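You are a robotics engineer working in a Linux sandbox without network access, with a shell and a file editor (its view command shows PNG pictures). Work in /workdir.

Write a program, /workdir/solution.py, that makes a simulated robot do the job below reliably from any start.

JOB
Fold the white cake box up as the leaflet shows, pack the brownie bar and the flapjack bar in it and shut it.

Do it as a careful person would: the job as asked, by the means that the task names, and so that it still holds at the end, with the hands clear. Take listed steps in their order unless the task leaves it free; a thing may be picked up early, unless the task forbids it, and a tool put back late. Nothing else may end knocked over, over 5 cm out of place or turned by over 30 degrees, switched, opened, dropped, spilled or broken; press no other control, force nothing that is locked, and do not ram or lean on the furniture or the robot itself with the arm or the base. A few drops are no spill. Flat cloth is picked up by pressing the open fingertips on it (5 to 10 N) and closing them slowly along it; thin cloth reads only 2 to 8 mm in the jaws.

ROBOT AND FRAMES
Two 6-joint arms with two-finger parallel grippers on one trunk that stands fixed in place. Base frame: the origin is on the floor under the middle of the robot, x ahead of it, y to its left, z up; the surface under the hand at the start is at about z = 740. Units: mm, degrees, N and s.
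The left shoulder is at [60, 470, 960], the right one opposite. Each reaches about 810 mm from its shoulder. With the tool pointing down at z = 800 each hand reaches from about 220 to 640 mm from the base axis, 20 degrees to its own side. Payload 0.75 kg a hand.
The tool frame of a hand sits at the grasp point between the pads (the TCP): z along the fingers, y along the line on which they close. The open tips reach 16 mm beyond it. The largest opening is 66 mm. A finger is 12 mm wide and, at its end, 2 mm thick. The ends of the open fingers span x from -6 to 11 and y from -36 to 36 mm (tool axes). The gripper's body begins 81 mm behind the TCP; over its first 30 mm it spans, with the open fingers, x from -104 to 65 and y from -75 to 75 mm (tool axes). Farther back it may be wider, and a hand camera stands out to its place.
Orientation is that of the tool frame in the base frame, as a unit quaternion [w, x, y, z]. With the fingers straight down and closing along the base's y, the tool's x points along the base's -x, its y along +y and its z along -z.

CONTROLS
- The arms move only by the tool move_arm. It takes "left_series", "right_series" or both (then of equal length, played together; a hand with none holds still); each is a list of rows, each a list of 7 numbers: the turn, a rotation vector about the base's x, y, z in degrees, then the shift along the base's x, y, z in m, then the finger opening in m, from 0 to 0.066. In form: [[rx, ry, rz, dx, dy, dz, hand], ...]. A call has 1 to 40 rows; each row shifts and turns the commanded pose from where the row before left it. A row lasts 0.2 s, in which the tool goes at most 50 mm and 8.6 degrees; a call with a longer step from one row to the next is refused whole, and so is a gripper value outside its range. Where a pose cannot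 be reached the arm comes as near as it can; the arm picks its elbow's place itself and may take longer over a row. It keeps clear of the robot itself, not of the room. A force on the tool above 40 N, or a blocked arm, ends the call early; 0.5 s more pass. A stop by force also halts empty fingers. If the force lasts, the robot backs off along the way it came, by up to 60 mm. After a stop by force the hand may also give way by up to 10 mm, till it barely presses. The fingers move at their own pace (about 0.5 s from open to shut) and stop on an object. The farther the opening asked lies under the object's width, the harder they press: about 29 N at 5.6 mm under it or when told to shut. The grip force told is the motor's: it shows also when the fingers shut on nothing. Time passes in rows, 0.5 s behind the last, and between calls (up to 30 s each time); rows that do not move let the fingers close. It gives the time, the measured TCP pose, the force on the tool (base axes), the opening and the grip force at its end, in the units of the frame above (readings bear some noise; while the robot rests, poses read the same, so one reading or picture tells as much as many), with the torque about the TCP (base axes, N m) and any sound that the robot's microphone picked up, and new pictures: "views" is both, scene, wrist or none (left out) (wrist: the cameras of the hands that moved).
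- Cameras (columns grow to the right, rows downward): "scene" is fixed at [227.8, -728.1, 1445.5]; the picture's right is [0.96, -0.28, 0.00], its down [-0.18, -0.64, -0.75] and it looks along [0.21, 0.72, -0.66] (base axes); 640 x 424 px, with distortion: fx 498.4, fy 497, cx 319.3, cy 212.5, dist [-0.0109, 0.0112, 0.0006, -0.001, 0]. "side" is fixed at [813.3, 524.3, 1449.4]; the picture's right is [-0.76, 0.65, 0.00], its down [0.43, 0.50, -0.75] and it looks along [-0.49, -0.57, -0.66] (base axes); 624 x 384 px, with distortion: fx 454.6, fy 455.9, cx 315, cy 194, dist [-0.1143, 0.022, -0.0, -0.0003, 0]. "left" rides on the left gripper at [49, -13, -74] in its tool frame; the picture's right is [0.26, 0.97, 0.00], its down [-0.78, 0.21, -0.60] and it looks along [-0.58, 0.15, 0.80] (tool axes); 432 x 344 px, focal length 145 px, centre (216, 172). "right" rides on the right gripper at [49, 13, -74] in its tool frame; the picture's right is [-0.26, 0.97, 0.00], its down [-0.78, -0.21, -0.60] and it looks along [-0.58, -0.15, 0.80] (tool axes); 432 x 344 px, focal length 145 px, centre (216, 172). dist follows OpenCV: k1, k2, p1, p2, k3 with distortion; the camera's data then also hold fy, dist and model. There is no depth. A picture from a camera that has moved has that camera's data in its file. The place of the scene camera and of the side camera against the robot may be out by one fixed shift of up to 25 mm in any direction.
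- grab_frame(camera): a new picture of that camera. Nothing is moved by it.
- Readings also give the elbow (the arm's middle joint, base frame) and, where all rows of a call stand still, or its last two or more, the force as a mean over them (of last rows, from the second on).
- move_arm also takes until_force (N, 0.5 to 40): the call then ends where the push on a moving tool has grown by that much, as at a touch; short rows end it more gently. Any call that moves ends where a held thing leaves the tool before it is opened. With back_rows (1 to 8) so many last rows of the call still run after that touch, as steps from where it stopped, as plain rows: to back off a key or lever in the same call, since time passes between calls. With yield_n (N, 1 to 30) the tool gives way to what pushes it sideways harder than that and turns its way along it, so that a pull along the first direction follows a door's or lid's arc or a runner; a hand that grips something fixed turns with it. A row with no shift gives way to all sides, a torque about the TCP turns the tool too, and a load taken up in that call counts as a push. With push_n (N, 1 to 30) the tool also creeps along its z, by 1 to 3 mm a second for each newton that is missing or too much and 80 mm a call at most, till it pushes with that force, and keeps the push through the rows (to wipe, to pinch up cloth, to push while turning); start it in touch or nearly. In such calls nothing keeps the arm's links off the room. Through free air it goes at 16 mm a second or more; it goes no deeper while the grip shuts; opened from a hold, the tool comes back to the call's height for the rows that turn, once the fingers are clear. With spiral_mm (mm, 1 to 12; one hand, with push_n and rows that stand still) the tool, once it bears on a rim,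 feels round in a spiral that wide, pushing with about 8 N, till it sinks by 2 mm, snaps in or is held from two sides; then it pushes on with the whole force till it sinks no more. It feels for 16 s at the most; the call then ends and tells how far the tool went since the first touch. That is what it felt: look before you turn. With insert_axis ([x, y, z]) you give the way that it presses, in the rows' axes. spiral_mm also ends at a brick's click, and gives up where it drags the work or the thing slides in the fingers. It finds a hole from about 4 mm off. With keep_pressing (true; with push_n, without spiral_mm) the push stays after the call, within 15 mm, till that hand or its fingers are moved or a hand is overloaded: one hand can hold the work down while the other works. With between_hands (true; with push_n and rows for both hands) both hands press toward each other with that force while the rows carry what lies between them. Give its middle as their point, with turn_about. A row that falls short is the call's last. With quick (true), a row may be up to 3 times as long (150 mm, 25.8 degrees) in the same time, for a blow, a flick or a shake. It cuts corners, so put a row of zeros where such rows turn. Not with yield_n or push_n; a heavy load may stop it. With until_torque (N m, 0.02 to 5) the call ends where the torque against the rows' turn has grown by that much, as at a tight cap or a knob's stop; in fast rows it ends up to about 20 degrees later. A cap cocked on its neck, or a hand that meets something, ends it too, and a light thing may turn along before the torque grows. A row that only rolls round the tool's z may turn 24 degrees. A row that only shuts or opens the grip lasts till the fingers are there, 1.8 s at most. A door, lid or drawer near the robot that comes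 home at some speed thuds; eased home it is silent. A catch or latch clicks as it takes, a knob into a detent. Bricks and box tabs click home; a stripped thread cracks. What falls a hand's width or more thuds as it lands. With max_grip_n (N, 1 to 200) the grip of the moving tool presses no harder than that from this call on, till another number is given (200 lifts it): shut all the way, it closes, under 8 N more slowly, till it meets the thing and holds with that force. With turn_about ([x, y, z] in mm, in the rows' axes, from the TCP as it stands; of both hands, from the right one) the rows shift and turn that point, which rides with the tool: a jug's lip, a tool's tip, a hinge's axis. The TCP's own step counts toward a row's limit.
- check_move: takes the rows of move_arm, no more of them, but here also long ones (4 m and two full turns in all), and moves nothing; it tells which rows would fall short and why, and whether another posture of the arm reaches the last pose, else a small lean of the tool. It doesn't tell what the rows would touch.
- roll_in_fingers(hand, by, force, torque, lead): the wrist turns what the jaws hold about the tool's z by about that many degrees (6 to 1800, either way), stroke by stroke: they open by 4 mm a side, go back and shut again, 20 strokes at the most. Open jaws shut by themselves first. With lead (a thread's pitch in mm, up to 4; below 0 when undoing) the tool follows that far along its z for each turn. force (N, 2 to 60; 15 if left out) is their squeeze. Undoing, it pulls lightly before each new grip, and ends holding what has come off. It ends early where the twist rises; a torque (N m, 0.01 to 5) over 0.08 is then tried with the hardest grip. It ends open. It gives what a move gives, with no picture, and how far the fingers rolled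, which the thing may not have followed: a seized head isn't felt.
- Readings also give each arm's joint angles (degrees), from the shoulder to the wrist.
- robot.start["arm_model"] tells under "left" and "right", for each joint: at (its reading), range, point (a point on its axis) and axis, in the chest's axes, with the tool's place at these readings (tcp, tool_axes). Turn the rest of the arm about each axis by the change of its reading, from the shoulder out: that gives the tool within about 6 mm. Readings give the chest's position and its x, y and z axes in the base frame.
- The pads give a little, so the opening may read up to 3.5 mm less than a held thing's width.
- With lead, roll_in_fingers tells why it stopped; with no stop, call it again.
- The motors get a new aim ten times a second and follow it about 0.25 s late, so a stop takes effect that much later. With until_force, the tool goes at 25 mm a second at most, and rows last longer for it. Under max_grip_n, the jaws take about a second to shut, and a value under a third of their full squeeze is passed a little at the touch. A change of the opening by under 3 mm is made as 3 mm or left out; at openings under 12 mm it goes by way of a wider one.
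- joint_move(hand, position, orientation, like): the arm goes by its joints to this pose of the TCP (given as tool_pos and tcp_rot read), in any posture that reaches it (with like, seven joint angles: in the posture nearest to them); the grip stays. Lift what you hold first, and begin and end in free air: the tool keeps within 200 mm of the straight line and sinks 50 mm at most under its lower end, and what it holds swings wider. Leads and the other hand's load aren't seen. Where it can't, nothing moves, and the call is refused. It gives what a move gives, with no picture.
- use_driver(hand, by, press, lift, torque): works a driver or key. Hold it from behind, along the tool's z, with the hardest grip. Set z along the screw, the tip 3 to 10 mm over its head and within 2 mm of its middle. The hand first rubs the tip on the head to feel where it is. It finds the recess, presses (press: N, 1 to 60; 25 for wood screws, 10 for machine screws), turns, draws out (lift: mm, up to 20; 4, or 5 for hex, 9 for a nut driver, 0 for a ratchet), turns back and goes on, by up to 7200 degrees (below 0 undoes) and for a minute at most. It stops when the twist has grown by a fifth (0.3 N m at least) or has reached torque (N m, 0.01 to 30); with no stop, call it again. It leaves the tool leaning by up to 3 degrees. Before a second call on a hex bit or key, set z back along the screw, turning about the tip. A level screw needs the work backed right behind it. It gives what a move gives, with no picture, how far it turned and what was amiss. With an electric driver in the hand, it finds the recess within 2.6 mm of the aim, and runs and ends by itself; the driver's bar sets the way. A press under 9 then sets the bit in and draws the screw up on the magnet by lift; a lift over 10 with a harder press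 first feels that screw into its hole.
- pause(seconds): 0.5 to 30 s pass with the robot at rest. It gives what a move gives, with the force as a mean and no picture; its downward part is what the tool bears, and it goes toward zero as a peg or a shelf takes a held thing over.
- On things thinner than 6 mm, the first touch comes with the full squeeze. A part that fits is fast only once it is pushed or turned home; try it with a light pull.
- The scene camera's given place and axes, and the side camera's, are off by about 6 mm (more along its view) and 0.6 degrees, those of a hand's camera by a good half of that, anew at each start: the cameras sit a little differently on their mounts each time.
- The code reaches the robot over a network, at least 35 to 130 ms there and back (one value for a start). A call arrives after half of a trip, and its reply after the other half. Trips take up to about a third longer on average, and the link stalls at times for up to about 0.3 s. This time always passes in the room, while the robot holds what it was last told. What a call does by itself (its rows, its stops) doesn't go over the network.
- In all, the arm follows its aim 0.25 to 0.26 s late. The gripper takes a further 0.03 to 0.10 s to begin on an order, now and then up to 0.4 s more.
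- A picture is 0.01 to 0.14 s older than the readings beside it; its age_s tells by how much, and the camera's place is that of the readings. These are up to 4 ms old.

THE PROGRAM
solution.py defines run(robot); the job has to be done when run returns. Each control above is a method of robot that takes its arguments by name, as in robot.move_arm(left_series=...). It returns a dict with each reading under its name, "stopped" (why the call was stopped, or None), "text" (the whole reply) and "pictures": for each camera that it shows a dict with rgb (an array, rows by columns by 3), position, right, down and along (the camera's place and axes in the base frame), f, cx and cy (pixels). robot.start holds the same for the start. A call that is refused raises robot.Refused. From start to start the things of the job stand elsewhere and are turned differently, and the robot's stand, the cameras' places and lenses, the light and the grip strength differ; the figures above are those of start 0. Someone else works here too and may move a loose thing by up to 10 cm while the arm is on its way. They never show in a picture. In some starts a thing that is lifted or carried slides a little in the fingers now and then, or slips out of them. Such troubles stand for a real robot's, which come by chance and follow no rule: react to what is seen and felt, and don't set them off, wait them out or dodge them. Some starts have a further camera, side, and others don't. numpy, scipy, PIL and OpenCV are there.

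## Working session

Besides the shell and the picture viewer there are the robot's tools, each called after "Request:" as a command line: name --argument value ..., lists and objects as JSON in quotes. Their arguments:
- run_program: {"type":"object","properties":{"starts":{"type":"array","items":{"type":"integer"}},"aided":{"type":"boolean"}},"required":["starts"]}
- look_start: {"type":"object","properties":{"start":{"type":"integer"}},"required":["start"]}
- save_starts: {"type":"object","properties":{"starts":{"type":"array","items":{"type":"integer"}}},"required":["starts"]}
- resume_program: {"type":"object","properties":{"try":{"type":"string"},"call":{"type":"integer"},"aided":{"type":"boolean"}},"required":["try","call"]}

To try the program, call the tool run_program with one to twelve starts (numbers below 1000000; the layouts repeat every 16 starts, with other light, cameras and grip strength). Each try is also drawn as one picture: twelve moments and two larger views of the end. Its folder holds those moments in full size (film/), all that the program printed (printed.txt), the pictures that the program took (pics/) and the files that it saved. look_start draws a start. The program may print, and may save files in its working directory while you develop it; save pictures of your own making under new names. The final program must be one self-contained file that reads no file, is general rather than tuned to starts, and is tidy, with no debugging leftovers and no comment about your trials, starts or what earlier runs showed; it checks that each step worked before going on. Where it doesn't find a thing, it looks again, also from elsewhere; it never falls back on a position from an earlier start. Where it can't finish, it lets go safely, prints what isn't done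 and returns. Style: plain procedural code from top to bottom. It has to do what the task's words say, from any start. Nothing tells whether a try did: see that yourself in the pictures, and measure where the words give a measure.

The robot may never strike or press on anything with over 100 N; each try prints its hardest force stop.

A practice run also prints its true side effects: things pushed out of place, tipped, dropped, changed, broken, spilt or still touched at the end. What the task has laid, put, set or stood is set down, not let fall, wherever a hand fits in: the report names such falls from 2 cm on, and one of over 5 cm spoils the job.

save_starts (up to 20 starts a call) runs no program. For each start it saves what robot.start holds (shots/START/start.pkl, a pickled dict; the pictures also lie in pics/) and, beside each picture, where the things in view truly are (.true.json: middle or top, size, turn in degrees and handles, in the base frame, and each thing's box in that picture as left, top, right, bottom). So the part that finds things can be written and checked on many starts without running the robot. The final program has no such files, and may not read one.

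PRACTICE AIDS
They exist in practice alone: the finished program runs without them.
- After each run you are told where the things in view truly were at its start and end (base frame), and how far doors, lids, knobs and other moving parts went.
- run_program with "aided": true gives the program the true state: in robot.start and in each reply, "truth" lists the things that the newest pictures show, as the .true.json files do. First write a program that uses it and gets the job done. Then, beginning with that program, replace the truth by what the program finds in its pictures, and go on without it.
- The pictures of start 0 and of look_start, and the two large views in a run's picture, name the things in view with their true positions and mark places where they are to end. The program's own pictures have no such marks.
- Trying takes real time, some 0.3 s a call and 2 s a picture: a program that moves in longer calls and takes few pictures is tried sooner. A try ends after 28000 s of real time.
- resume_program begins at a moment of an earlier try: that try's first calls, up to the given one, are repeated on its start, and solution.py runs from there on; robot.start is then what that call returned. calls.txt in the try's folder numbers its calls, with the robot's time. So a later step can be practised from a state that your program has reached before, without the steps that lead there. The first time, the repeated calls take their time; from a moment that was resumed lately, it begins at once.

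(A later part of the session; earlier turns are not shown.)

```bash
cd /workdir; ls; wc -l core.py vis.py job1.py job2.py job3.py dev.py; cat core.py
```

```text
CAL.pkl
__pycache__
ba.py
cal.py
calfix.py
core.py
d1.py
dev.py
dr.py
dry.py
exp
fit0.py
fits.pkl
geo.py
half.npy
job1.py
job2.py
job2_old.py
job3.py
job3_old.py
kin.py
lay.py
lay2.py
leaf.py
lg.py
lib0.py
mk.sh
mont.py
off.py
out.sh
pickposes.py
pics
plot.py
poses.pkl
rect.py
runs
shots
solution.py
st.py
start0
t1.py
t2.py
tips.py
tipsdev.py
top.py
trk.py
trk2.py
trk3.py
trk4.py
v
vis.py
vis_old.py
  294 core.py
  250 vis.py
  218 job1.py
   84 job2.py
  112 job3.py
   86 dev.py
 1044 total
import numpy as np
import cv2
from scipy.ndimage import map_coordinates
from scipy.optimize import least_squares
from scipy.spatial.transform import Rotation

# ---------------------------------------------------------------- geometry

HANDS = ("left", "right")
TABLE = 740.0
TIP = np.array([3.5, 0.0, 16.0])            # middle of the shut fingers' edge, tool frame
JOINTS = [0, 1, 3, 4, 5, 6]                 # the readings list a fixed joint too
STIFFNESS = np.array([200.0, 260, 230, 70, 150, 70])    # N m per radian at each joint
state = {}


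class Failed(Exception):
    """A step could not be done."""


def unit(v):
    v = np.asarray(v, float)
    return v / np.linalg.norm(v)


def turn(rotvec):
    return cv2.Rodrigues(np.asarray(rotvec, float))[0]


def rotvec(R):
    return Rotation.from_matrix(R).as_rotvec()


def frame(z, y):
    """Tool axes with the fingers along z, closing as nearly along y as can be."""
    z = unit(z)
    y = unit(y - z * np.dot(y, z))
    return np.column_stack([np.cross(y, z), y, z])


def read_pose(reply, hand):
    w, x, y, z = reply[hand + "_tcp_rot"]
    return np.array(reply[hand + "_tool_pos"], float), Rotation.from_quat([x, y, z, w]).as_matrix()


# ---------------------------------------------------------------- arm model

def forward(arm, q):
    """TCP, tool axes, joint points and joint axes at the joint angles q."""
    R, t, points, axes = np.eye(3), np.zeros(3), np.empty((6, 3)), np.empty((6, 3))
    for i in range(6):
        points[i], axes[i] = R @ arm["point"][i] + t, R @ arm["axis"][i]
        R = R @ turn(arm["axis"][i] * (q[i] - arm["at"][i]))
        t = points[i] - R @ arm["point"][i]
    return R @ arm["tcp"] + t, R @ arm["axes"], points, axes


def inverse(arm, p, R, q):
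    """Joint angles near q for a pose, and the distance that is left."""
    q = q.copy()
    for _ in range(40):
        p0, R0, points, axes = forward(arm, q)
        error = np.concatenate([p - p0, 200 * cv2.Rodrigues(R @ R0.T)[0].ravel()])
        if np.abs(error).max() < 0.01:
            break
        J = np.vstack([np.cross(axes, p0 - points).T, 200 * axes.T])
        step = np.linalg.solve(J.T @ J + np.eye(6), J.T @ error)
        q = np.clip(q + step * min(1, 0.4 / (np.abs(step).max() + 1e-12)), *arm["range"].T)
    return q, np.linalg.norm(error)


def gravity(arm, q):
    """Rough torque of the arm's own weight at each joint, N m."""
    p, R, points, axes = forward(arm, q)
    masses = ((1, 0.8, 0.3 * points[1] + 0.7 * points[2]), (2, 0.32, (points[2] + points[3]) / 2),
              (3, 0.41, 0.3 * points[3] + 0.7 * points[4]), (4, 0.12, (points[4] + points[5]) / 2),
              (5, 0.6, p + R @ [-20, 0, -105]))
    torque = np.zeros(6)
    for last, mass, at in masses:
        lever = at - points[:last + 1]
        torque[:last + 1] += 0.00981 * mass * (axes[:last + 1, 1] * lever[:, 0] - axes[:last + 1, 0] * lever[:, 1])
    return torque


def true_pose(arm, q, cal=None):
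    """Where the TCP really is at the joint readings q.  cal: joint zeros, tilt and shift of the foot, camera mount."""
    cal = arm["cal"] if cal is None else cal
    p, R = forward(arm, q + np.radians(cal[:6]))[:2]
    tilt, foot = turn(np.radians(cal[6:9])), arm["point"][1]
    return foot + tilt @ (p - foot) + cal[9:12], tilt @ R


def joints_for(arm, p, R, q):
    """Joint readings at which the TCP really has this pose."""
    cal = arm["cal"]
    tilt, foot, zero = turn(np.radians(cal[6:9])), arm["point"][1], np.radians(cal[:6])
    q, left = inverse(arm, foot + tilt.T @ (p - foot - cal[9:12]), tilt.T @ R, q + zero)
    return q - zero, left


def take_readings(reply):
    for hand in HANDS:
        arm = state[hand]
        if hand + "_tool_pos" in reply:
            q = np.radians(np.array(reply[hand + "_joint angles"])[JOINTS])
            p, R = read_pose(reply, hand)
            for _ in range(2):
                p0, R0, points, axes = forward(arm, q)
                J = np.vstack([np.cross(axes, p0 - points).T, 80 * axes.T])
                q = q + np.linalg.solve(J.T @ J + 1500 * np.eye(6), J.T @ np.r_[p - p0, 80 * rotvec(R @ R0.T)])
            arm["q"], arm["width"] = q, reply[hand + "_width"]
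            arm["force"] = np.array(reply[hand + "_wrist_force"])
    return reply


def set_up(robot):
    state.clear()
    state.update(robot=robot, folds={})
    start = robot.start
    chest, axes = np.array(start["chest position"], float), np.array(start["chest axes"], float)
    for hand in HANDS:
        model = start["arm_model"][hand]
        state[hand] = {
            "at": np.radians(np.array(model["at"])[JOINTS]),
            "range": np.radians(np.array(model["range"])[JOINTS]),
            "point": np.array(model["point"])[JOINTS] + [0, 0, round(chest[2])],
            "axis": np.array([unit(a) for a in np.array(model["axis"])[JOINTS]]),
            "tcp": np.array(model["tcp"]) + [0, 0, round(chest[2])],
            "axes": Rotation.from_matrix(np.array(model["tool_axes"]).T).as_matrix(),
            "cal": np.zeros(18),
            "lead": np.zeros((2, 6)),
            "push": np.zeros(3),
            "astray": False,
            "opening": float(start[hand + "_width"])}
    take_readings(start)
    for hand in HANDS:
        arm = state[hand]
        arm["aim"] = arm["q"] + dead_band(arm, arm["q"]).mean(0)
        arm["goal"] = true_pose(arm, arm["q"])


# ---------------------------------------------------------------- motion

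def dead_band(arm, q):
    """How far the command has to lead each joint to move it down (row 0) and up (row 1)."""
    torque = gravity(arm, q)
    sag = -torque * [0, 0.21, 0.12, 0.5, 0.1, 0]
    friction = np.array([0.18, 0.45 + 0.1 * abs(torque[1]), 0.55, 0.2, 0.27, 0.25])
    return np.radians([sag - friction, sag + friction]) + arm["lead"]


def interpolate(hand, way, step, degrees):
    """Short steps from the hand's last goal through waypoints (position, axes, opening[, force of the fingertips])."""
    arm = state[hand]
    (p0, R0), w0, f0, poses = arm["goal"], arm["opening"], arm["push"], []
    for p, R, w, *force in way:
        p, R, w = p0 if p is None else np.asarray(p, float), R0 if R is None else R, w0 if w is None else w
        f = np.asarray(force[0], float) if force else np.zeros(3)
        rv = rotvec(R @ R0.T)
        a, b = p0 + R0 @ TIP, p + R @ TIP
        n = int(max(np.linalg.norm(b - a) / step, np.degrees(np.linalg.norm(rv)) / degrees, np.linalg.norm(f - f0) / 8)) + 1
        for t in np.arange(1, n + 1) / n:
            Rt = turn(rv * t) @ R0
            poses.append((a + t * (b - a) - Rt @ TIP, Rt, w, f0 + t * (f - f0)))
        p0, R0, w0, f0 = p, R, w, f
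    return poses


def force_lead(arm, q, force):
    """How far the command has to lead each joint for the fingertips to push with this force."""
    p, R, points, axes = forward(arm, q)
    return np.cross(axes, p + R @ TIP - points) @ force / 1000 / STIFFNESS


def rows_for(hand, poses):
    """move_arm rows that lead the joints through the poses, with their friction fed forward."""
    arm = state[hand]
    q, at, aim, rows = arm["q"], arm["q"].copy(), arm["aim"].copy(), []
    p0, R0 = forward(arm, aim)[:2]
    way, push = np.zeros(6), arm["push"]
    for p, R, w, force in poses:
        q, left = joints_for(arm, p, R, q)
        if left > 3:
            raise Failed("the %s hand can't reach %s" % (hand, np.round(p)))
        band = dead_band(arm, q) + force_lead(arm, q, force)
        moved = np.abs(q - at) > np.radians([0.04, 0.05, 0.08, 0.15, 0.1, 0.2])
        urged = np.where(moved, q - at, force_lead(arm, q, force - push))
        driven = np.abs(urged) > 0.0006
        way = np.where(driven, np.sign(urged), way)
        at, push = np.where(moved, q, at), force
        aim = np.where(driven, q + np.where(way > 0, band[1], band[0]), np.clip(aim, at + band[0], at + band[1]))
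        p1, R1 = forward(arm, aim)[:2]
        rv = np.degrees(rotvec(R1 @ R0.T))
        n = int(max(np.linalg.norm(p1 - p0) / 48, np.linalg.norm(rv) / 8.4)) + 1
        rows += [[*(rv / n).tolist(), *((p1 - p0) / n / 1000).tolist(), min(66.0, max(0.0, float(w))) / 1000]] * n
        p0, R0 = p1, R1
    return rows, {"aim": aim, "wanted": q, "way": way, "goal": poses[-1][:2], "opening": poses[-1][2],
                  "push": poses[-1][3]}


def move(left=None, right=None, step=25.0, degrees=6.0, free=True, **options):
    """Move the hands through their waypoints; in free air the friction estimate learns from the result."""
    series, plans = {}, {}
    for hand, way in (("left", left), ("right", right)):
        if way is not None:
            way = [way] if isinstance(way, tuple) else way
            series[hand], plans[hand] = rows_for(hand, interpolate(hand, way, step, degrees))
    count = max(len(rows) for rows in series.values()) + 1
    for hand, rows in series.items():
        rows += [[0.0] * 6 + [rows[-1][6]]] * (count - len(rows))
    views = options.pop("views", None)
    for first in range(0, count, 40):
        if views and first + 40 >= count:
            options["views"] = views
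        reply = take_readings(state["robot"].move_arm(
            **{hand + "_series": rows[first:first + 40] for hand, rows in series.items()}, **options))
        if reply["stopped"]:
            break
    for hand, plan in plans.items():
        arm = state[hand]
        arm.update(plan)
        if free and arm["astray"]:
            arm["aim"], arm["astray"] = arm["aim"] + arm["q"] - plan["wanted"], False
        elif free and not reply["stopped"]:
            miss = np.clip(plan["wanted"] - arm["q"], -0.03, 0.03)
            arm["lead"] += miss * np.where(plan["way"] == [[-1], [1]], 0.8, 0.4) * (plan["way"] != 0)
    if reply["stopped"]:
        for arm in (state[hand] for hand in HANDS):
            arm.update(aim=arm["q"].copy(), goal=true_pose(arm, arm["q"]), push=np.zeros(3), astray=True)
    return reply


def bear(hand, force):
    """Let the fingertips, where they now touch, push with this force."""
    arm = state[hand]
    lead = force_lead(arm, arm["q"], force)
    band = dead_band(arm, arm["q"])
    aim = arm["q"] + lead + band.mean(0) + np.clip(lead / 0.003, -1, 1) * (band[1] - band[0]) / 2
    (p0, R0), (p1, R1) = forward(arm, arm["aim"])[:2], forward(arm, aim)[:2]
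    row = [*(np.degrees(rotvec(R1 @ R0.T)) / 4).tolist(), *((p1 - p0) / 4000).tolist(), arm["opening"] / 1000]
    take_readings(state["robot"].move_arm(**{hand + "_series": [row] * 4}))
    arm["aim"], arm["goal"], arm["push"] = aim, true_pose(arm, arm["q"]), np.asarray(force, float)


def tip_of(hand):
    p, R = true_pose(state[hand], state[hand]["q"])
    return p + R @ TIP


def miss_of(hand):
    p, R = state[hand]["goal"]
    return tip_of(hand) - (p + R @ TIP)


def settle(*hands, within=1.2, tries=4):
    """Repeat the last goal till the fingertips are on it."""
    for _ in range(tries):
        off = [hand for hand in hands if np.linalg.norm(miss_of(hand)) > within]
        if not off:
            break
        move(**{hand: (None, None, None) for hand in off})


def posture(hand, pose):
    """Joint angles for a pose with the wrist bent the usual way, or None if it is out of reach."""
    arm = state[hand]
    for roll in (0.0, 2.0, -2.0):
        q, left = joints_for(arm, *pose[:2], np.array([0.9, 0.4, 1.3, 0.0, 1.0, roll]))
        if left < 0.5 and q[4] > 0.15 and q[2] > 0.3 and abs(q[3]) < 2.4 and abs(q[5]) < 2.95:
            return q
    return None


def swing(hand, pose, start=None):
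    """Waypoints that take the arm to a pose by its joints."""
    arm = state[hand]
    q0 = joints_for(arm, *(start or arm["goal"])[:2], arm["q"])[0]
    q1 = posture(hand, pose)
    if q1 is None:
        raise Failed("the %s hand can't reach %s" % (hand, np.round(pose[0])))
    count = int(np.abs(q1 - q0).max() / 0.1) + 1
    return [(*true_pose(arm, q0 + (q1 - q0) * (i + 1) / count), pose[2]) for i in range(count)]


def raised(pose, height):
    """The pose with its fingertips at least this high over the table."""
    p, R = pose[:2]
    return p + [0, 0, max(0.0, TABLE + height - (p + R @ TIP)[2])], R, pose[2] if len(pose) > 2 else None


def travel(hand, pose, height=110.0, **options):
    """Go up to a safe height, across, and down to the pose."""
    up = raised(state[hand]["goal"], height)
    return move(**{hand: [up] + swing(hand, raised(pose, height), up) + [pose]}, step=35, degrees=8, **options)
```

```bash
cd /workdir; cat job1.py; cat job2.py
```

```text
# ---------------------------------------------------------------- poses and looks

SIDES_POSE = np.array([390.0, -100.0, 0.0])     # where the box lies while each part of it is folded
FRONT_POSE = np.array([390.0, -20.0, 0.0])
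BASE = (0.0, 0.0, 0.0)
DOWN, ALONG_X, ALONG_Y = np.array([0, 0, -1.0]), np.array([1.0, 0, 0]), np.array([0, 1.0, 0])
# Fingertips, finger direction and closing direction of the right hand's calibration poses.
SURVEY = [((330, -180, 90), (0.2, 0.8, -1), (0, 1, 0)), ((420, -220, 130), (-0.5, 0.7, -1), (1, 0, 0)),
          ((400, -80, 100), (0, 0, -1), (1, 0, 0)), ((330, 20, 90), (0.4, -0.2, -1), (1, 1, 0)),
          ((370, -160, 100), (-0.5, -0.5, -1), (-1, 0, 0)), ((420, -80, 160), (-0.5, 0.7, -1), (-1, -1, 0)),
          ((380, 20, 160), (0.6, 0.4, -1), (-1, -1, 0)), ((350, -190, 160), (0.6, -0.6, -1), (-1, -1, 0))]


def at(tip, z, y, opening=0.0, finger=0, on=None):
    """A waypoint with the fingertips (or the one on this side of the jaws) at a point of the box frame."""
    origin, axes = place_of(state["box"] if on is None else on)
    R = axes @ frame(z, np.asarray(y, float))
    return origin + axes @ tip - R @ (TIP + [0, finger * opening / 2, 0]), R, opening


def mirrored(hand, tip, z, y):
    """A pose given for the right hand, as it is for this hand."""
    flip = np.array([1, 1 if hand == "right" else -1, 1])
    return flip * tip, flip * z, flip * y * flip[1]


def rest(*hands, **options):
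    """Take hands up and aside, where their cameras overlook the table."""
    ways = {}
    for hand in hands:
        up = raised(state[hand]["goal"], 130)
        ways[hand] = [up] + swing(hand, at(*mirrored(hand, (330, -300, 230), (0, 0.15, -1), ALONG_Y), 66, on=BASE), up)
    return move(**ways, step=35, degrees=8, **options)


def look(*cameras):
    return [view for camera in cameras for view in views_in(state["robot"].grab_frame(camera=camera))]


def grip(hand, opening, force=200):
    state[hand]["opening"] = opening
    rows = [[0.0] * 6 + [opening / 1000]] * 2
    return take_readings(state["robot"].move_arm(**{hand + "_series": rows}, max_grip_n=force))[hand + "_width"]


def calibrate(poses):
    """Find the flat blank, and the errors of the arms and cameras from pictures of it."""
    for _ in range(3):
        overview = views_in(rest(*HANDS, views="both"))
        views = []
        for hand in HANDS:
            for pose in poses:
                views += views_in(move(**{hand: swing(hand, at(*mirrored(hand, *pose), 66, on=(0, -30, 0)))},
                                       step=35, degrees=8, views="wrist"))
            overview += views_in(rest(hand, views="wrist"))
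        score, state["box"] = search_blank(overview + views)
        fit_box(overview, (20, 14, 9, 5), calibrate=True)
        agreeing = fit_box(overview + views, (20, 14, 9, 5, 3, 3), calibrate=True)
        for hand in HANDS:
            state[hand]["goal"] = true_pose(state[hand], state[hand]["q"])
        note("calibrate", score, agreeing, overview + views)
        if np.sum(agreeing < 25) <= len(agreeing) // 5:
            return
    raise Failed("the flat box isn't seen clearly")


def locate_blank(views):
    """Measure the flat blank's pose again; search for it if it isn't where it was."""
    if fit_box(views, (12, 7, 4, 3)).sum() < 60 * len(views):
        views = views + look("scene", *HANDS)
        state["box"] = search_blank(views)[1]
        if fit_box(views, (12, 7, 4, 3)).sum() < 150:
            raise Failed("the flat box isn't seen")


# ---------------------------------------------------------------- the bars

BARS = ("brownie", "flapjack")
BAR_GRIP = 4.0      # N, well under what dents cake


def find_bar(name):
    """Pose of a bar, seen from the resting hands or else from over the table's left half."""
    views = views_in(rest(*HANDS, views="both"))
    for tip in ((400, 200, 200), (450, 50, 200), None):
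        score, pose = search_bar(views, name)
        if score > 0.45:
            return pose
        if tip:
            views = views_in(travel("left", at(tip, (0.2, -0.3, -1), ALONG_Y, 66, on=BASE), 180, views="both"))
    raise Failed("the %s bar isn't seen" % name)


def over_bar(pose, height, lean, opening=66):
    """Waypoint of the left hand across a bar, with a lean across and along it."""
    return at((0, 0, height), (lean[0], -lean[1], -1), ALONG_X, opening, on=pose)


def plan_carry(pose, goals):
    """The way round and the lean with which the left hand reaches a bar and one of the goals."""
    for lean in [(across, along) for across in (0, 0.12, -0.12) for along in (0, 0.3, 0.55, 0.85)]:
        options = []
        for source in (pose, pose + [0, 0, 180]):
            for goal in goals:
                q = [posture("left", over_bar(place, height, lean)) for place in (source, goal) for height in (5, 70)]
                if all(angles is not None and angles[2] > 0.4 for angles in q):
                    options.append((abs(q[0][5] - 0.5) + abs(q[2][5] - 0.5), source, goal))
        if options:
            return (*min(options, key=lambda option: option[0])[1:], lean)
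    return None


def carry_bar(name, pose, goals, floor=0.0, clearance=10.0):
    """Pick a bar up lightly with the left hand and set it down at a goal.  False if it got away."""
    for _ in range(4):
        plan = plan_carry(pose, goals)
        if plan is None:
            return False
        pose, goal, lean = plan
        hover = over_bar(pose, 36, lean)
        if np.linalg.norm(hover[0] - state["left"]["goal"][0]) > 40:
            travel("left", hover, 90)
        score, seen = search_bar(views_in(move(left=swing("left", hover), views="wrist")), name, pose)
        note("bar", name, score, pose, seen, lean)
        if score < 0.4:
            return False
        seen[2] = pose[2] + (seen[2] - pose[2] + 90) % 180 - 90
        shift, pose = np.abs(seen - pose), seen
        if shift.max() < 8:
            break
    else:
        return False
    move(left=over_bar(pose, 28, lean))
    settle("left", within=2)
    move(left=over_bar(pose, 8, lean), step=8)
    width = grip("left", 0, BAR_GRIP)
    note("gripped", width)
    if abs(width - BAR[0]) < 6:
        height = 8 + floor + clearance
        up = over_bar(pose, height, lean, 0)
        way = [up] + [raised(step, height) for step in swing("left", over_bar(goal, height, lean, 0), up)]
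        move(left=way, step=20)
        settle("left", within=2)
        if abs(state["left"]["width"] - BAR[0]) < 6:
            move(left=over_bar(goal, 7 + floor, lean, 0), step=6, free=False)
    held = abs(state["left"]["width"] - BAR[0]) < 6
    note("set down", state["left"]["width"])
    grip("left", 55 if floor else 66)
    move(left=raised(state["left"]["goal"], 80), step=12)
    return held


def clear_bars():
    """Put the bars that lie where the box will be worked on aside, as far as the left hand reaches them."""
    for _ in range(6):
        views = views_in(rest(*HANDS, views="both"))
        bars = {}
        for name in BARS:
            score, pose = search_bar(views, name)
            bars[name] = pose if score > 0.45 else find_bar(name)
        for name, other in (BARS, BARS[::-1]):
            pose = bars[name]
            nearest = pose[1] - np.abs(place_of(pose)[1][1, :2]) @ BAR[:2] / 2
            spots = [np.array([x, 290.0, 0.0]) for x in (480, 330, 405) if np.hypot(*(bars[other][:2] - [x, 290])) > 120]
            goals = [spot + [0, 0, yaw] for spot in spots[:1] for yaw in (0, 45, 90)]
            if nearest < FRONT_POSE[1] + 240 and plan_carry(pose, goals):
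                carry_bar(name, pose, goals)
                break
        else:
            return


# ---------------------------------------------------------------- sliding the box

def slide(goal, spots):
    """Press the shut fingers on spots of the card and slide it to a pose."""
    leans = {"left": (0.3, -0.6, -1), "right": (0, 0.1, -1)}

    def fingers(pose, height, force=(0, 0, 0)):
        origin, axes = place_of(pose)
        return {hand: (*at(origin + axes @ [*spot, height] - [0, 0, TABLE], leans[hand], ALONG_Y, on=BASE), force)
                for hand, spot in spots.items()}

    start = state["box"].copy()
    for hand, pose in fingers(start, 30).items():
        travel(hand, pose)
    locate_blank(look(*spots))
    if np.abs(state["box"] - start).max() > 10:
        return
    start = state["box"].copy()
    move(**fingers(start, 12), step=8)
    move(**fingers(start, 2), step=5, free=False)
    count = int(max(np.linalg.norm((goal - start)[:2]) / 12, abs(goal[2] - start[2]) / 4)) + 1
    drag = 4 * unit([*(goal - start)[:2], 1])
    path = [fingers(start + (goal - start) * i / count, 2, drag * (i > 0) + 10 * DOWN) for i in range(count + 1)]
    move(**{hand: [poses[hand] for poses in path + [fingers(goal, 3), fingers(goal, 12)]] for hand in spots}, free=False)
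    note("slid", *spots)
    state["box"] = goal.copy()
    locate_blank(views_in(move(**fingers(goal, 70), step=15, views="both")))


def bring_blank():
    """Slide the flat blank to the work pose, with the bars out of its way."""
    for _ in range(6):
        clear_bars()
        locate_blank(look("scene", *HANDS))
        off = SIDES_POSE - state["box"]
        note("blank", off)
        if np.abs(off[:2]).max() < 10 and abs(off[2]) < 3:
            return
        origin, axes = place_of(state["box"])
        beyond = np.hypot(*((origin + axes @ [0, 50, 0])[:2] - state["left"]["point"][1][:2])) - 660
        if beyond > 0:
            slide(state["box"] + [*unit(off[:2]) * (beyond + 30), 0], {"right": (0, -180)})
        else:
            slide(SIDES_POSE, {"left": (0, 50), "right": (0, -180)})
    raise Failed("the flat box doesn't slide to where both hands reach it")

# ---------------------------------------------------------------- folding

HOLD = 20.0     # N with which one hand keeps the card in place


def hold(hand, spot, z, y, toward=(0, 0), force=HOLD):
    """Press the shut fingertips on a spot of the flat card, leaning a little toward where the other hand will push from."""
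    travel(hand, at((*spot, 16), z, y))
    settle(hand, within=2, tries=2)
    move(**{hand: at((*spot, 2), z, y)}, step=4, free=False)
    note("touch", hand)
    bear(hand, place_of(state["box"])[1] @ [6 * toward[0], 6 * toward[1], -force])
    note("press", hand)


def pad_by(hinge, outward, y, opening=66):
    """Waypoints for the pad of an open hand beside a flat flap: by distance outward from its hinge, height and push."""
    outward = np.array([*outward, 0.0])

    def pad(distance, height, push=(0, 0), tilt=5.0):
        pose = at([*hinge, height] + distance * outward, DOWN - np.tan(np.radians(tilt)) * outward, y, opening, np.sign(outward @ y))
        return *pose, place_of(state["box"])[1] @ (push[0] * outward - push[1] * DOWN)

    return pad


def break_crease(hand, hinge, outward, y, length, angle=42.0, pin=6.0, squeeze=8.0):
    """Pin the card beside a crease with one fingertip, take the flat flap's edge on the other pad, and tip the hand."""
    outward = np.array([*outward, 0.0])

    def fingers(tipped, height, opening, press=0.0):
        width = opening or length + pin
        z = DOWN + np.tan(np.radians(tipped - 2.4)) * outward
        return *at([*hinge, height] - pin * outward, z, y, width, -np.sign(outward @ y))[:2], opening, press * DOWN

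    wide = min(66.0, length + pin + 3)
    travel(hand, fingers(0, 14, wide), 75)
    settle(hand)
    move(**{hand: [fingers(0, 2, wide), fingers(0, 2, wide, 22)]}, step=4, free=False)
    note("pinned", hand)
    move(**{hand: [fingers(0, 2, 0, 22)] * 5}, free=False, max_grip_n=squeeze)
    note("edge", hand)
    move(**{hand: [fingers(a, 2, 0, 22) for a in np.linspace(3, angle, 10)]}, free=False, views="both")
    note("tipped", hand)
    move(**{hand: [fingers(angle, 3, wide - 2, 4), fingers(angle, 10, wide)]}, step=8, free=False, max_grip_n=200)
    move(**{hand: fingers(angle / 2, 60, 66)}, step=15, views="both")
    note("off", hand)


def fold_over(hand, pad, length, angle, push=4.0):
    """Catch the lifted edge of a flap on the pad and lead it over to an angle."""
    def over(a, push):
        c, s = np.cos(np.radians(a)), np.sin(np.radians(a))
        return pad((length - 9) * c + 1.5 * s, 1.5 + (length - 9) * s - 1.5 * c, (-push * s, push * c))

    move(**{hand: [pad(length + 8, 1), pad(length - 2, 1)]}, step=8, free=False)
    move(**{hand: [over(a, 0) for a in (10, 25, 45, 70)]}, step=6, free=False, views="both")
    note("up", hand)
    move(**{hand: [over(105, 2), over(125, 4), over(140, 6), over(150, push), over(angle, push)]}, step=4, free=False, views="both")
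    note("over", hand)
    move(**{hand: [over(150, 0), over(125, 0), over(100, 0), pad(25, length + 15)]}, step=10, views="both")
    note("free", hand)


def raise_sides():
    for side in (-1, 1):
        break_crease("right", (side * 81.5, -55), (side, 0), -ALONG_X, 53.5, 40)
        need("RS" if side < 0 else "LS", 5)
        state["folds"]["side", side] = 12
        locate_box(("side", side))
    rest("right")
    hold("left", (0, 35), (0.1, -0.65, -1), -ALONG_X)
    for side in (-1, 1):
        locate_box()
        fold_over("right", pad_by((side * 81.5, -55), (side, 0), ALONG_X), 53.5, 166, 14)
        state["folds"].update({("side", side): 85, ("ear", side, 1): -36, ("ear", side, -1): -36})
        locate_box(("side", side), ("ear", side, 1), ("ear", side, -1))
        need("RS" if side < 0 else "LS", 78)


def locate_box(*creases):
    agreeing = fit_box(look("scene", *HANDS), (14, 8, 4, 3), creases)
    note("located", agreeing)
```

```bash
cd /workdir; cat job3.py; cat dev.py; cat exp/e22.py; cat exp/e18.py; cat mk.sh out.sh
```

```text
def let_go(hand):
    """Take the push off the fingertips, then draw them straight back."""
    bear(hand, np.zeros(3))
    p, R = state[hand]["goal"]
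    move(**{hand: [(p + [0, 0, 8], R, None), (p + [0, 0, 30] - 60 * R[:, 2], R, None)]}, step=12)


def fold_ear(hand, side, end, angle):
    """Sweep an ear round with the inner finger, well past square because it springs back."""
    wall = np.radians(state["folds"]["side", side])

    def fingers(inner, outer, along, height):
        z = (-0.012 * max(0, inner - 105) * (side < 0), -0.8 * end, -1)
        return at((side * (inner + outer) / 2, end * (83.2 + along), height), z, -end * ALONG_X, outer - inner)

    def sweep(a, outer=0):
        across, along = 45 * np.sin(np.radians(a)), 45 * np.cos(np.radians(a))
        inner = 81.5 + 20 * np.cos(wall) - across * np.sin(wall) + 1.5 * np.sign(along)
        return fingers(inner, max(inner, outer), along + 6.5, 16 + max(0, across) * np.cos(wall))

    start = 96 + 60 * np.sin(np.radians(-min(0, state["folds"]["ear", side, end])))
    travel(hand, fingers(start, start, 95, 45), 90)
    locate_box(("side", side))
    move(**{hand: [fingers(start, start, 72, 16), fingers(start, start, 44, 15)]}, step=10)
    note("beside", hand)
    move(**{hand: [sweep(-20), sweep(0), sweep(20), sweep(40, 70), sweep(60, 95), sweep(80, 100), sweep(100, 100)]},
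         step=8, free=False, views="both")
    note("square", hand)
    move(**{hand: [sweep(a, 98 - max(0, a - 140) / 3) for a in np.linspace(120, angle, 4)]}, step=6, free=False, views="both")
    note("pinched", hand)
    move(**{hand: [fingers(52, 100, -24, 24), fingers(48, 100, 10, 72)]}, step=10, free=False)
    state["folds"]["ear", side, end] = 0.57 * (angle - 14)


def fold_ears():
    for side in (1, -1):
        fold_ear("right", side, -1, 170)
    let_go("left")
    slide(FRONT_POSE, {"left": (0, 35), "right": (0, -200)})
    rest("left")
    hold("right", (0, -45), (0, 0.65, -1), ALONG_X, toward=(0, 0.5))
    for side in (1, -1):
        fold_ear("left", side, 1, 160)


def jaws(lower, upper):
    """Waypoint of the left hand with its two fingertips at these (Y, Z) in the middle of the box."""
    across = np.subtract(lower, upper)
    return at((0, *np.add(lower, upper) / 2), (0, across[1], -across[0]), (0, *across), np.linalg.norm(across))


def fold_front():
    locate_box()
    break_crease("left", (0, 146.3), (0, 1), ALONG_Y, 52.5, 36, pin=3)
    need('IW', 5)
    locate_box()
    fold_over("left", pad_by((0, 139.7), (0, 1), ALONG_Y), 59, 168)
    check("creased")
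    lift_front()
    check("lifted")
    roll_front()


def lift_front():
    def fingers(angle, opening, height=42):
        c, s = np.cos(np.radians(angle)), np.sin(np.radians(angle))
        out = 53 + 0.2 * height
        return at((0, 86.7 + out * c - height * s, 1.5 + out * s + height * c), (0, np.tan(np.radians(angle / 2 - 10)), -1), ALONG_Y, opening)

    move(left=[fingers(0, 45, 75), fingers(0, 45)], step=10)
    move(left=[fingers(0, 0)] * 4, free=False, views="both")
    note("held", "left")
    move(left=[fingers(a, 0) for a in (10, 20, 30, 42)], step=8, free=False, views="both")
    note("lifted", "left")
    move(left=[fingers(20, 0), fingers(18, 40), fingers(18, 40, 80)], step=8, free=False, views="both")
    note("free", "left")


def roll_front():
    def lower(angle, lean):
        angle, lean = np.radians([angle, lean])
        tip = np.array([88.2 + 41 * np.cos(angle), 1.5 + 41 * np.sin(angle)])
        return jaws(tip, tip + 66 * np.array([-np.cos(lean), np.sin(lean)]))

    move(left=[jaws((200, 70), (153, 116)), jaws((175, 15), (128.5, 61.5)), jaws((155, 3), (108.5, 49.5))], step=15)
    move(left=[lower(2, 45), lower(20, 48)], step=6, free=False, views="both")
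    note("under", "left")
    move(left=[lower(45, 55), lower(60, 60)], step=8, free=False, views="both")
    note("half", "left")
    move(left=[lower(75, 60), lower(90, 55)], step=8, free=False, views="both")
    note("upright", "left")
    for low, up in (((88, 42), (48, 66)), ((88, 42), (47, 54)), ((88, 35), (51, 37)), ((88, 26), (62, 25)), ((88, 21), (74, 21))):
        move(left=jaws(low, up), step=6, degrees=4, free=False, views="both")
        note("roll", "left")
    grip("left", 0)
    tell("pinch", "left", pic=True)
    grip("left", 30)
    tell("open", "left", pic=True)


def raise_front():
    pad = pad_by((0, 86.7), (0, 1), ALONG_Y, 52)
    move(left=[pad(125, 25, tilt=45), pad(122, 2, tilt=45)], step=10, free=False)
    move(left=[pad(104, 1, tilt=45), pad(100, 12, tilt=45)], step=6, free=False, views="both")
    note("under", "left")
    arc = ((93, 25), (90, 40), (88, 55), (88, 70), (88, 85), (88, 98))
    move(left=[pad(r * np.cos(np.radians(a)), r * np.sin(np.radians(a)), tilt=45) for r, a in arc], step=10, free=False, views="both")
    note("up", "left")
    move(left=[pad(40, 85, tilt=45), pad(90, 90, tilt=45), pad(125, 90, tilt=45)], step=15, views="both")
    note("free", "left")

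# ---------------------------------------------------------------- development helpers
import pickle, time
np.set_printoptions(precision=1, suppress=True, linewidth=250)
OUT = open('out.txt', 'w'); LOG = []; NCALL = [0]; TRUTH = {}; STRICT = [2]
def say(*a):
    OUT.write(' '.join(f'{x:.2f}' if isinstance(x, (float, np.floating)) else str(x) for x in a) + '\n'); OUT.flush()
def truth(r):
    t = r.get('truth', [])
    if isinstance(t, dict): t = t['things']
    return {a['name'].replace('white cake box ', '').replace('white cake ', ''): a for a in t}
SHORT = {'right side': 'RS', 'left side': 'LS', 'right front ear': 'RFE', 'left front ear': 'LFE', 'right back ear': 'RBE', 'left back ear': 'LBE', 'front wall': 'FW', 'wall top': 'WT', 'inner wall': 'IW', 'back wall': 'BW', 'lid': 'LID', 'right lid wing': 'RW', 'left lid wing': 'LW', 'lid flap': 'LF'}
def angles(r):
    t = truth(r); b = t.get('box', {}); TRUTH.update(t)
    c = np.r_[b['centre'][:2], (b['yaw'] + 360) % 360 - 180] - state.get('box', 0) if b else ''
    return f"dbox {c}{' tilt %s' % b['tilt'] if b.get('tilt') else ''} " + changed(t)
class Spy:
    def __init__(s, robot): s.robot = robot; s.start = robot.start; s.Refused = robot.Refused
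    def __getattr__(s, n):
        def f(**k):
            r = getattr(s.robot, n)(**k); NCALL[0] += 1
            if r.get('pictures'): LOG.append((NCALL[0], r, {h: state[h]['q'].copy() for h in HANDS}, state.get('box'))); TRUTH.update(truth(r))
            if r.get('stopped'):
                say('  STOP', NCALL[0], r['stopped'][:90])
                if STRICT[0]: STRICT[0] -= 1
                if not STRICT[0]: raise Failed('stop')
            for l in r.get('text', '').split('\n'):
                if 'sound' in l or 'click' in l or 'short' in l: say('  TEXT', NCALL[0], l[:200])
            s.last = r
            return r
        return f
def to_box(p): o, B = place_of(state['box']); return B.T @ (p - o)
def tell(tag, *hands, pic=False):
    r = state['robot'].grab_frame(camera='scene') if pic else state['robot'].last; B = place_of(state['box'])[1]
    say(f"#{NCALL[0]} {tag}", *[f"{h[0].upper()} tip={to_box(tip_of(h))} miss={B.T @ miss_of(h)} F={(B.T @ state[h]['force']).round()} w={state[h]['width']:.0f}" for h in hands], angles(r) if r.get('pictures') else '')
def note(tag, *a):
    if tag == 'calibrate':
        tell('calibrate'); say('   ', a[0], a[1], state['box'])
        for h in HANDS:
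            V = [v for v in a[2] if v['name'] == h]; t = find_fingertips(V)
            say('   ', h, state[h]['cal'], None if t is None else (t - fingertip_pixels(V[0], state[h]['cal'])).ravel())
    elif tag == 'located': say(f'#{NCALL[0]} located', a[0], state['box'], est(), '| true', angles({'truth': list(TRUTH.values())}))
    elif tag == 'slid': tell(tag, *a)
    elif tag == 'blank': tell(f'blank {a[0]}')
    elif a and all(isinstance(x, str) and x in HANDS for x in a): tell(tag, *a)
    else: say(f'#{NCALL[0]}', tag, *a)
def dump():
    pickle.dump(LOG, open('log.pkl', 'wb'))
    pickle.dump((NCALL[0], {k: v for k, v in state.items() if k != 'robot'}), open('cp_end.pkl', 'wb'))
def check(name):
    pickle.dump((NCALL[0], {k: v for k, v in state.items() if k != 'robot'}), open(f'cp_{name}.pkl', 'wb')); say('CHECKPOINT', name, NCALL[0])
def resume(robot, path):
    robot = Spy(robot); NCALL[0], d = pickle.load(open('/workdir/runs/' + path, 'rb'))
    state.update(d); [(state[h].setdefault('astray', False), state[h].setdefault('push', np.zeros(3))) for h in HANDS]; state.setdefault('folds', {}); state['robot'] = robot; robot.last = robot.start
    return robot
def find_fingertips(views):
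    """Pixels of the two open fingertips in a hand's camera, or None: the corners that stay dark in all its pictures."""
    light = np.max([view["rgb"].mean(2) for view in views], 0)
    tips = []
    for column, row in np.round(fingertip_pixels(views[0], np.zeros(18))).astype(int):
        window = cv2.resize(light[row - 20:row + 20, column - 20:column + 20], None, fx=5, fy=5)
        dark, ground = np.percentile(window, 2), np.percentile(window[:60], 5)
        if ground < dark + 30:
            return None
        rows, columns = np.nonzero(window < (dark + ground) / 2)
        lean = 0.6 * np.sign(column - views[0]["cx"] + 10)
        first = np.argmin(rows + lean * columns)
        tips.append([column - 20.4 + columns[first] / 5, row - 20.4 + rows[first] / 5])
    return np.array(tips)


def fingertip_pixels(view, cal):
    mount = view["place"] + cal[-6:-3], turn(np.radians(cal[-3:])) @ view["axes"]
    return project(view, FINGER_CORNERS, mount)


FINGER_CORNERS = np.array([[8.5, -33.0, 16.0], [8.5, 33.0, 16.0]])
NAME = {'RS': ('side', -1), 'LS': ('side', 1), 'RFE': ('ear', -1, 1), 'LFE': ('ear', 1, 1), 'RBE': ('ear', -1, -1), 'LBE': ('ear', 1, -1), 'FW': 'front', 'WT': 'top', 'IW': 'inner', 'BW': 'back', 'LID': 'lid', 'RW': ('wing', -1), 'LW': ('wing', 1), 'LF': 'flap'}
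def est(): return ' '.join(f"{s}={state['folds'][n]:.0f}" for s, n in NAME.items() if n in state['folds'])
def need(s, least):
    k = [k for k in SHORT if SHORT[k] == s][0]
    if TRUTH[k]['now'] < least: raise Failed(f'{s} only {TRUTH[k]["now"]}')
SHOWN = {}
def changed(t):
    out = [(s, t[k]['now']) for k, s in SHORT.items() if k in t and abs(t[k]['now'] - SHOWN.get(s, 0)) > 0.9]; SHOWN.update(out)
    return ' '.join(f'{s}={a:.0f}' for s, a in out)
def run(robot):
    robot=Spy(robot); set_up(robot)
    try:
        calibrate(SURVEY[::2]); bring_blank(); calibrate(SURVEY); check('cal')
        raise_sides(); check('sides'); fold_ears(); check('ears')
    except Failed as e: say('FAILED',e)
    finally: dump()
def run(robot):
    robot=resume(robot,'013_start13/cp_cal.pkl')
    try:
        raise_sides(); check('sides'); fold_ears(); check('ears'); fold_front(); check('front')
    except Failed as e: say('FAILED',e)
    finally: dump()
#!/bin/bash
cat "$@" > /workdir/solution.py; python3 -m py_compile /workdir/solution.py
#!/bin/bash
n=$(ls -d /workdir/runs/* | tail -1 | xargs basename | cut -c1-3); for d in /workdir/runs/${n}_*; do echo "== $d"; if [ -n "$1" ]; then grep -E "$1" $d/out.txt; else cat $d/out.txt; fi; done
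```

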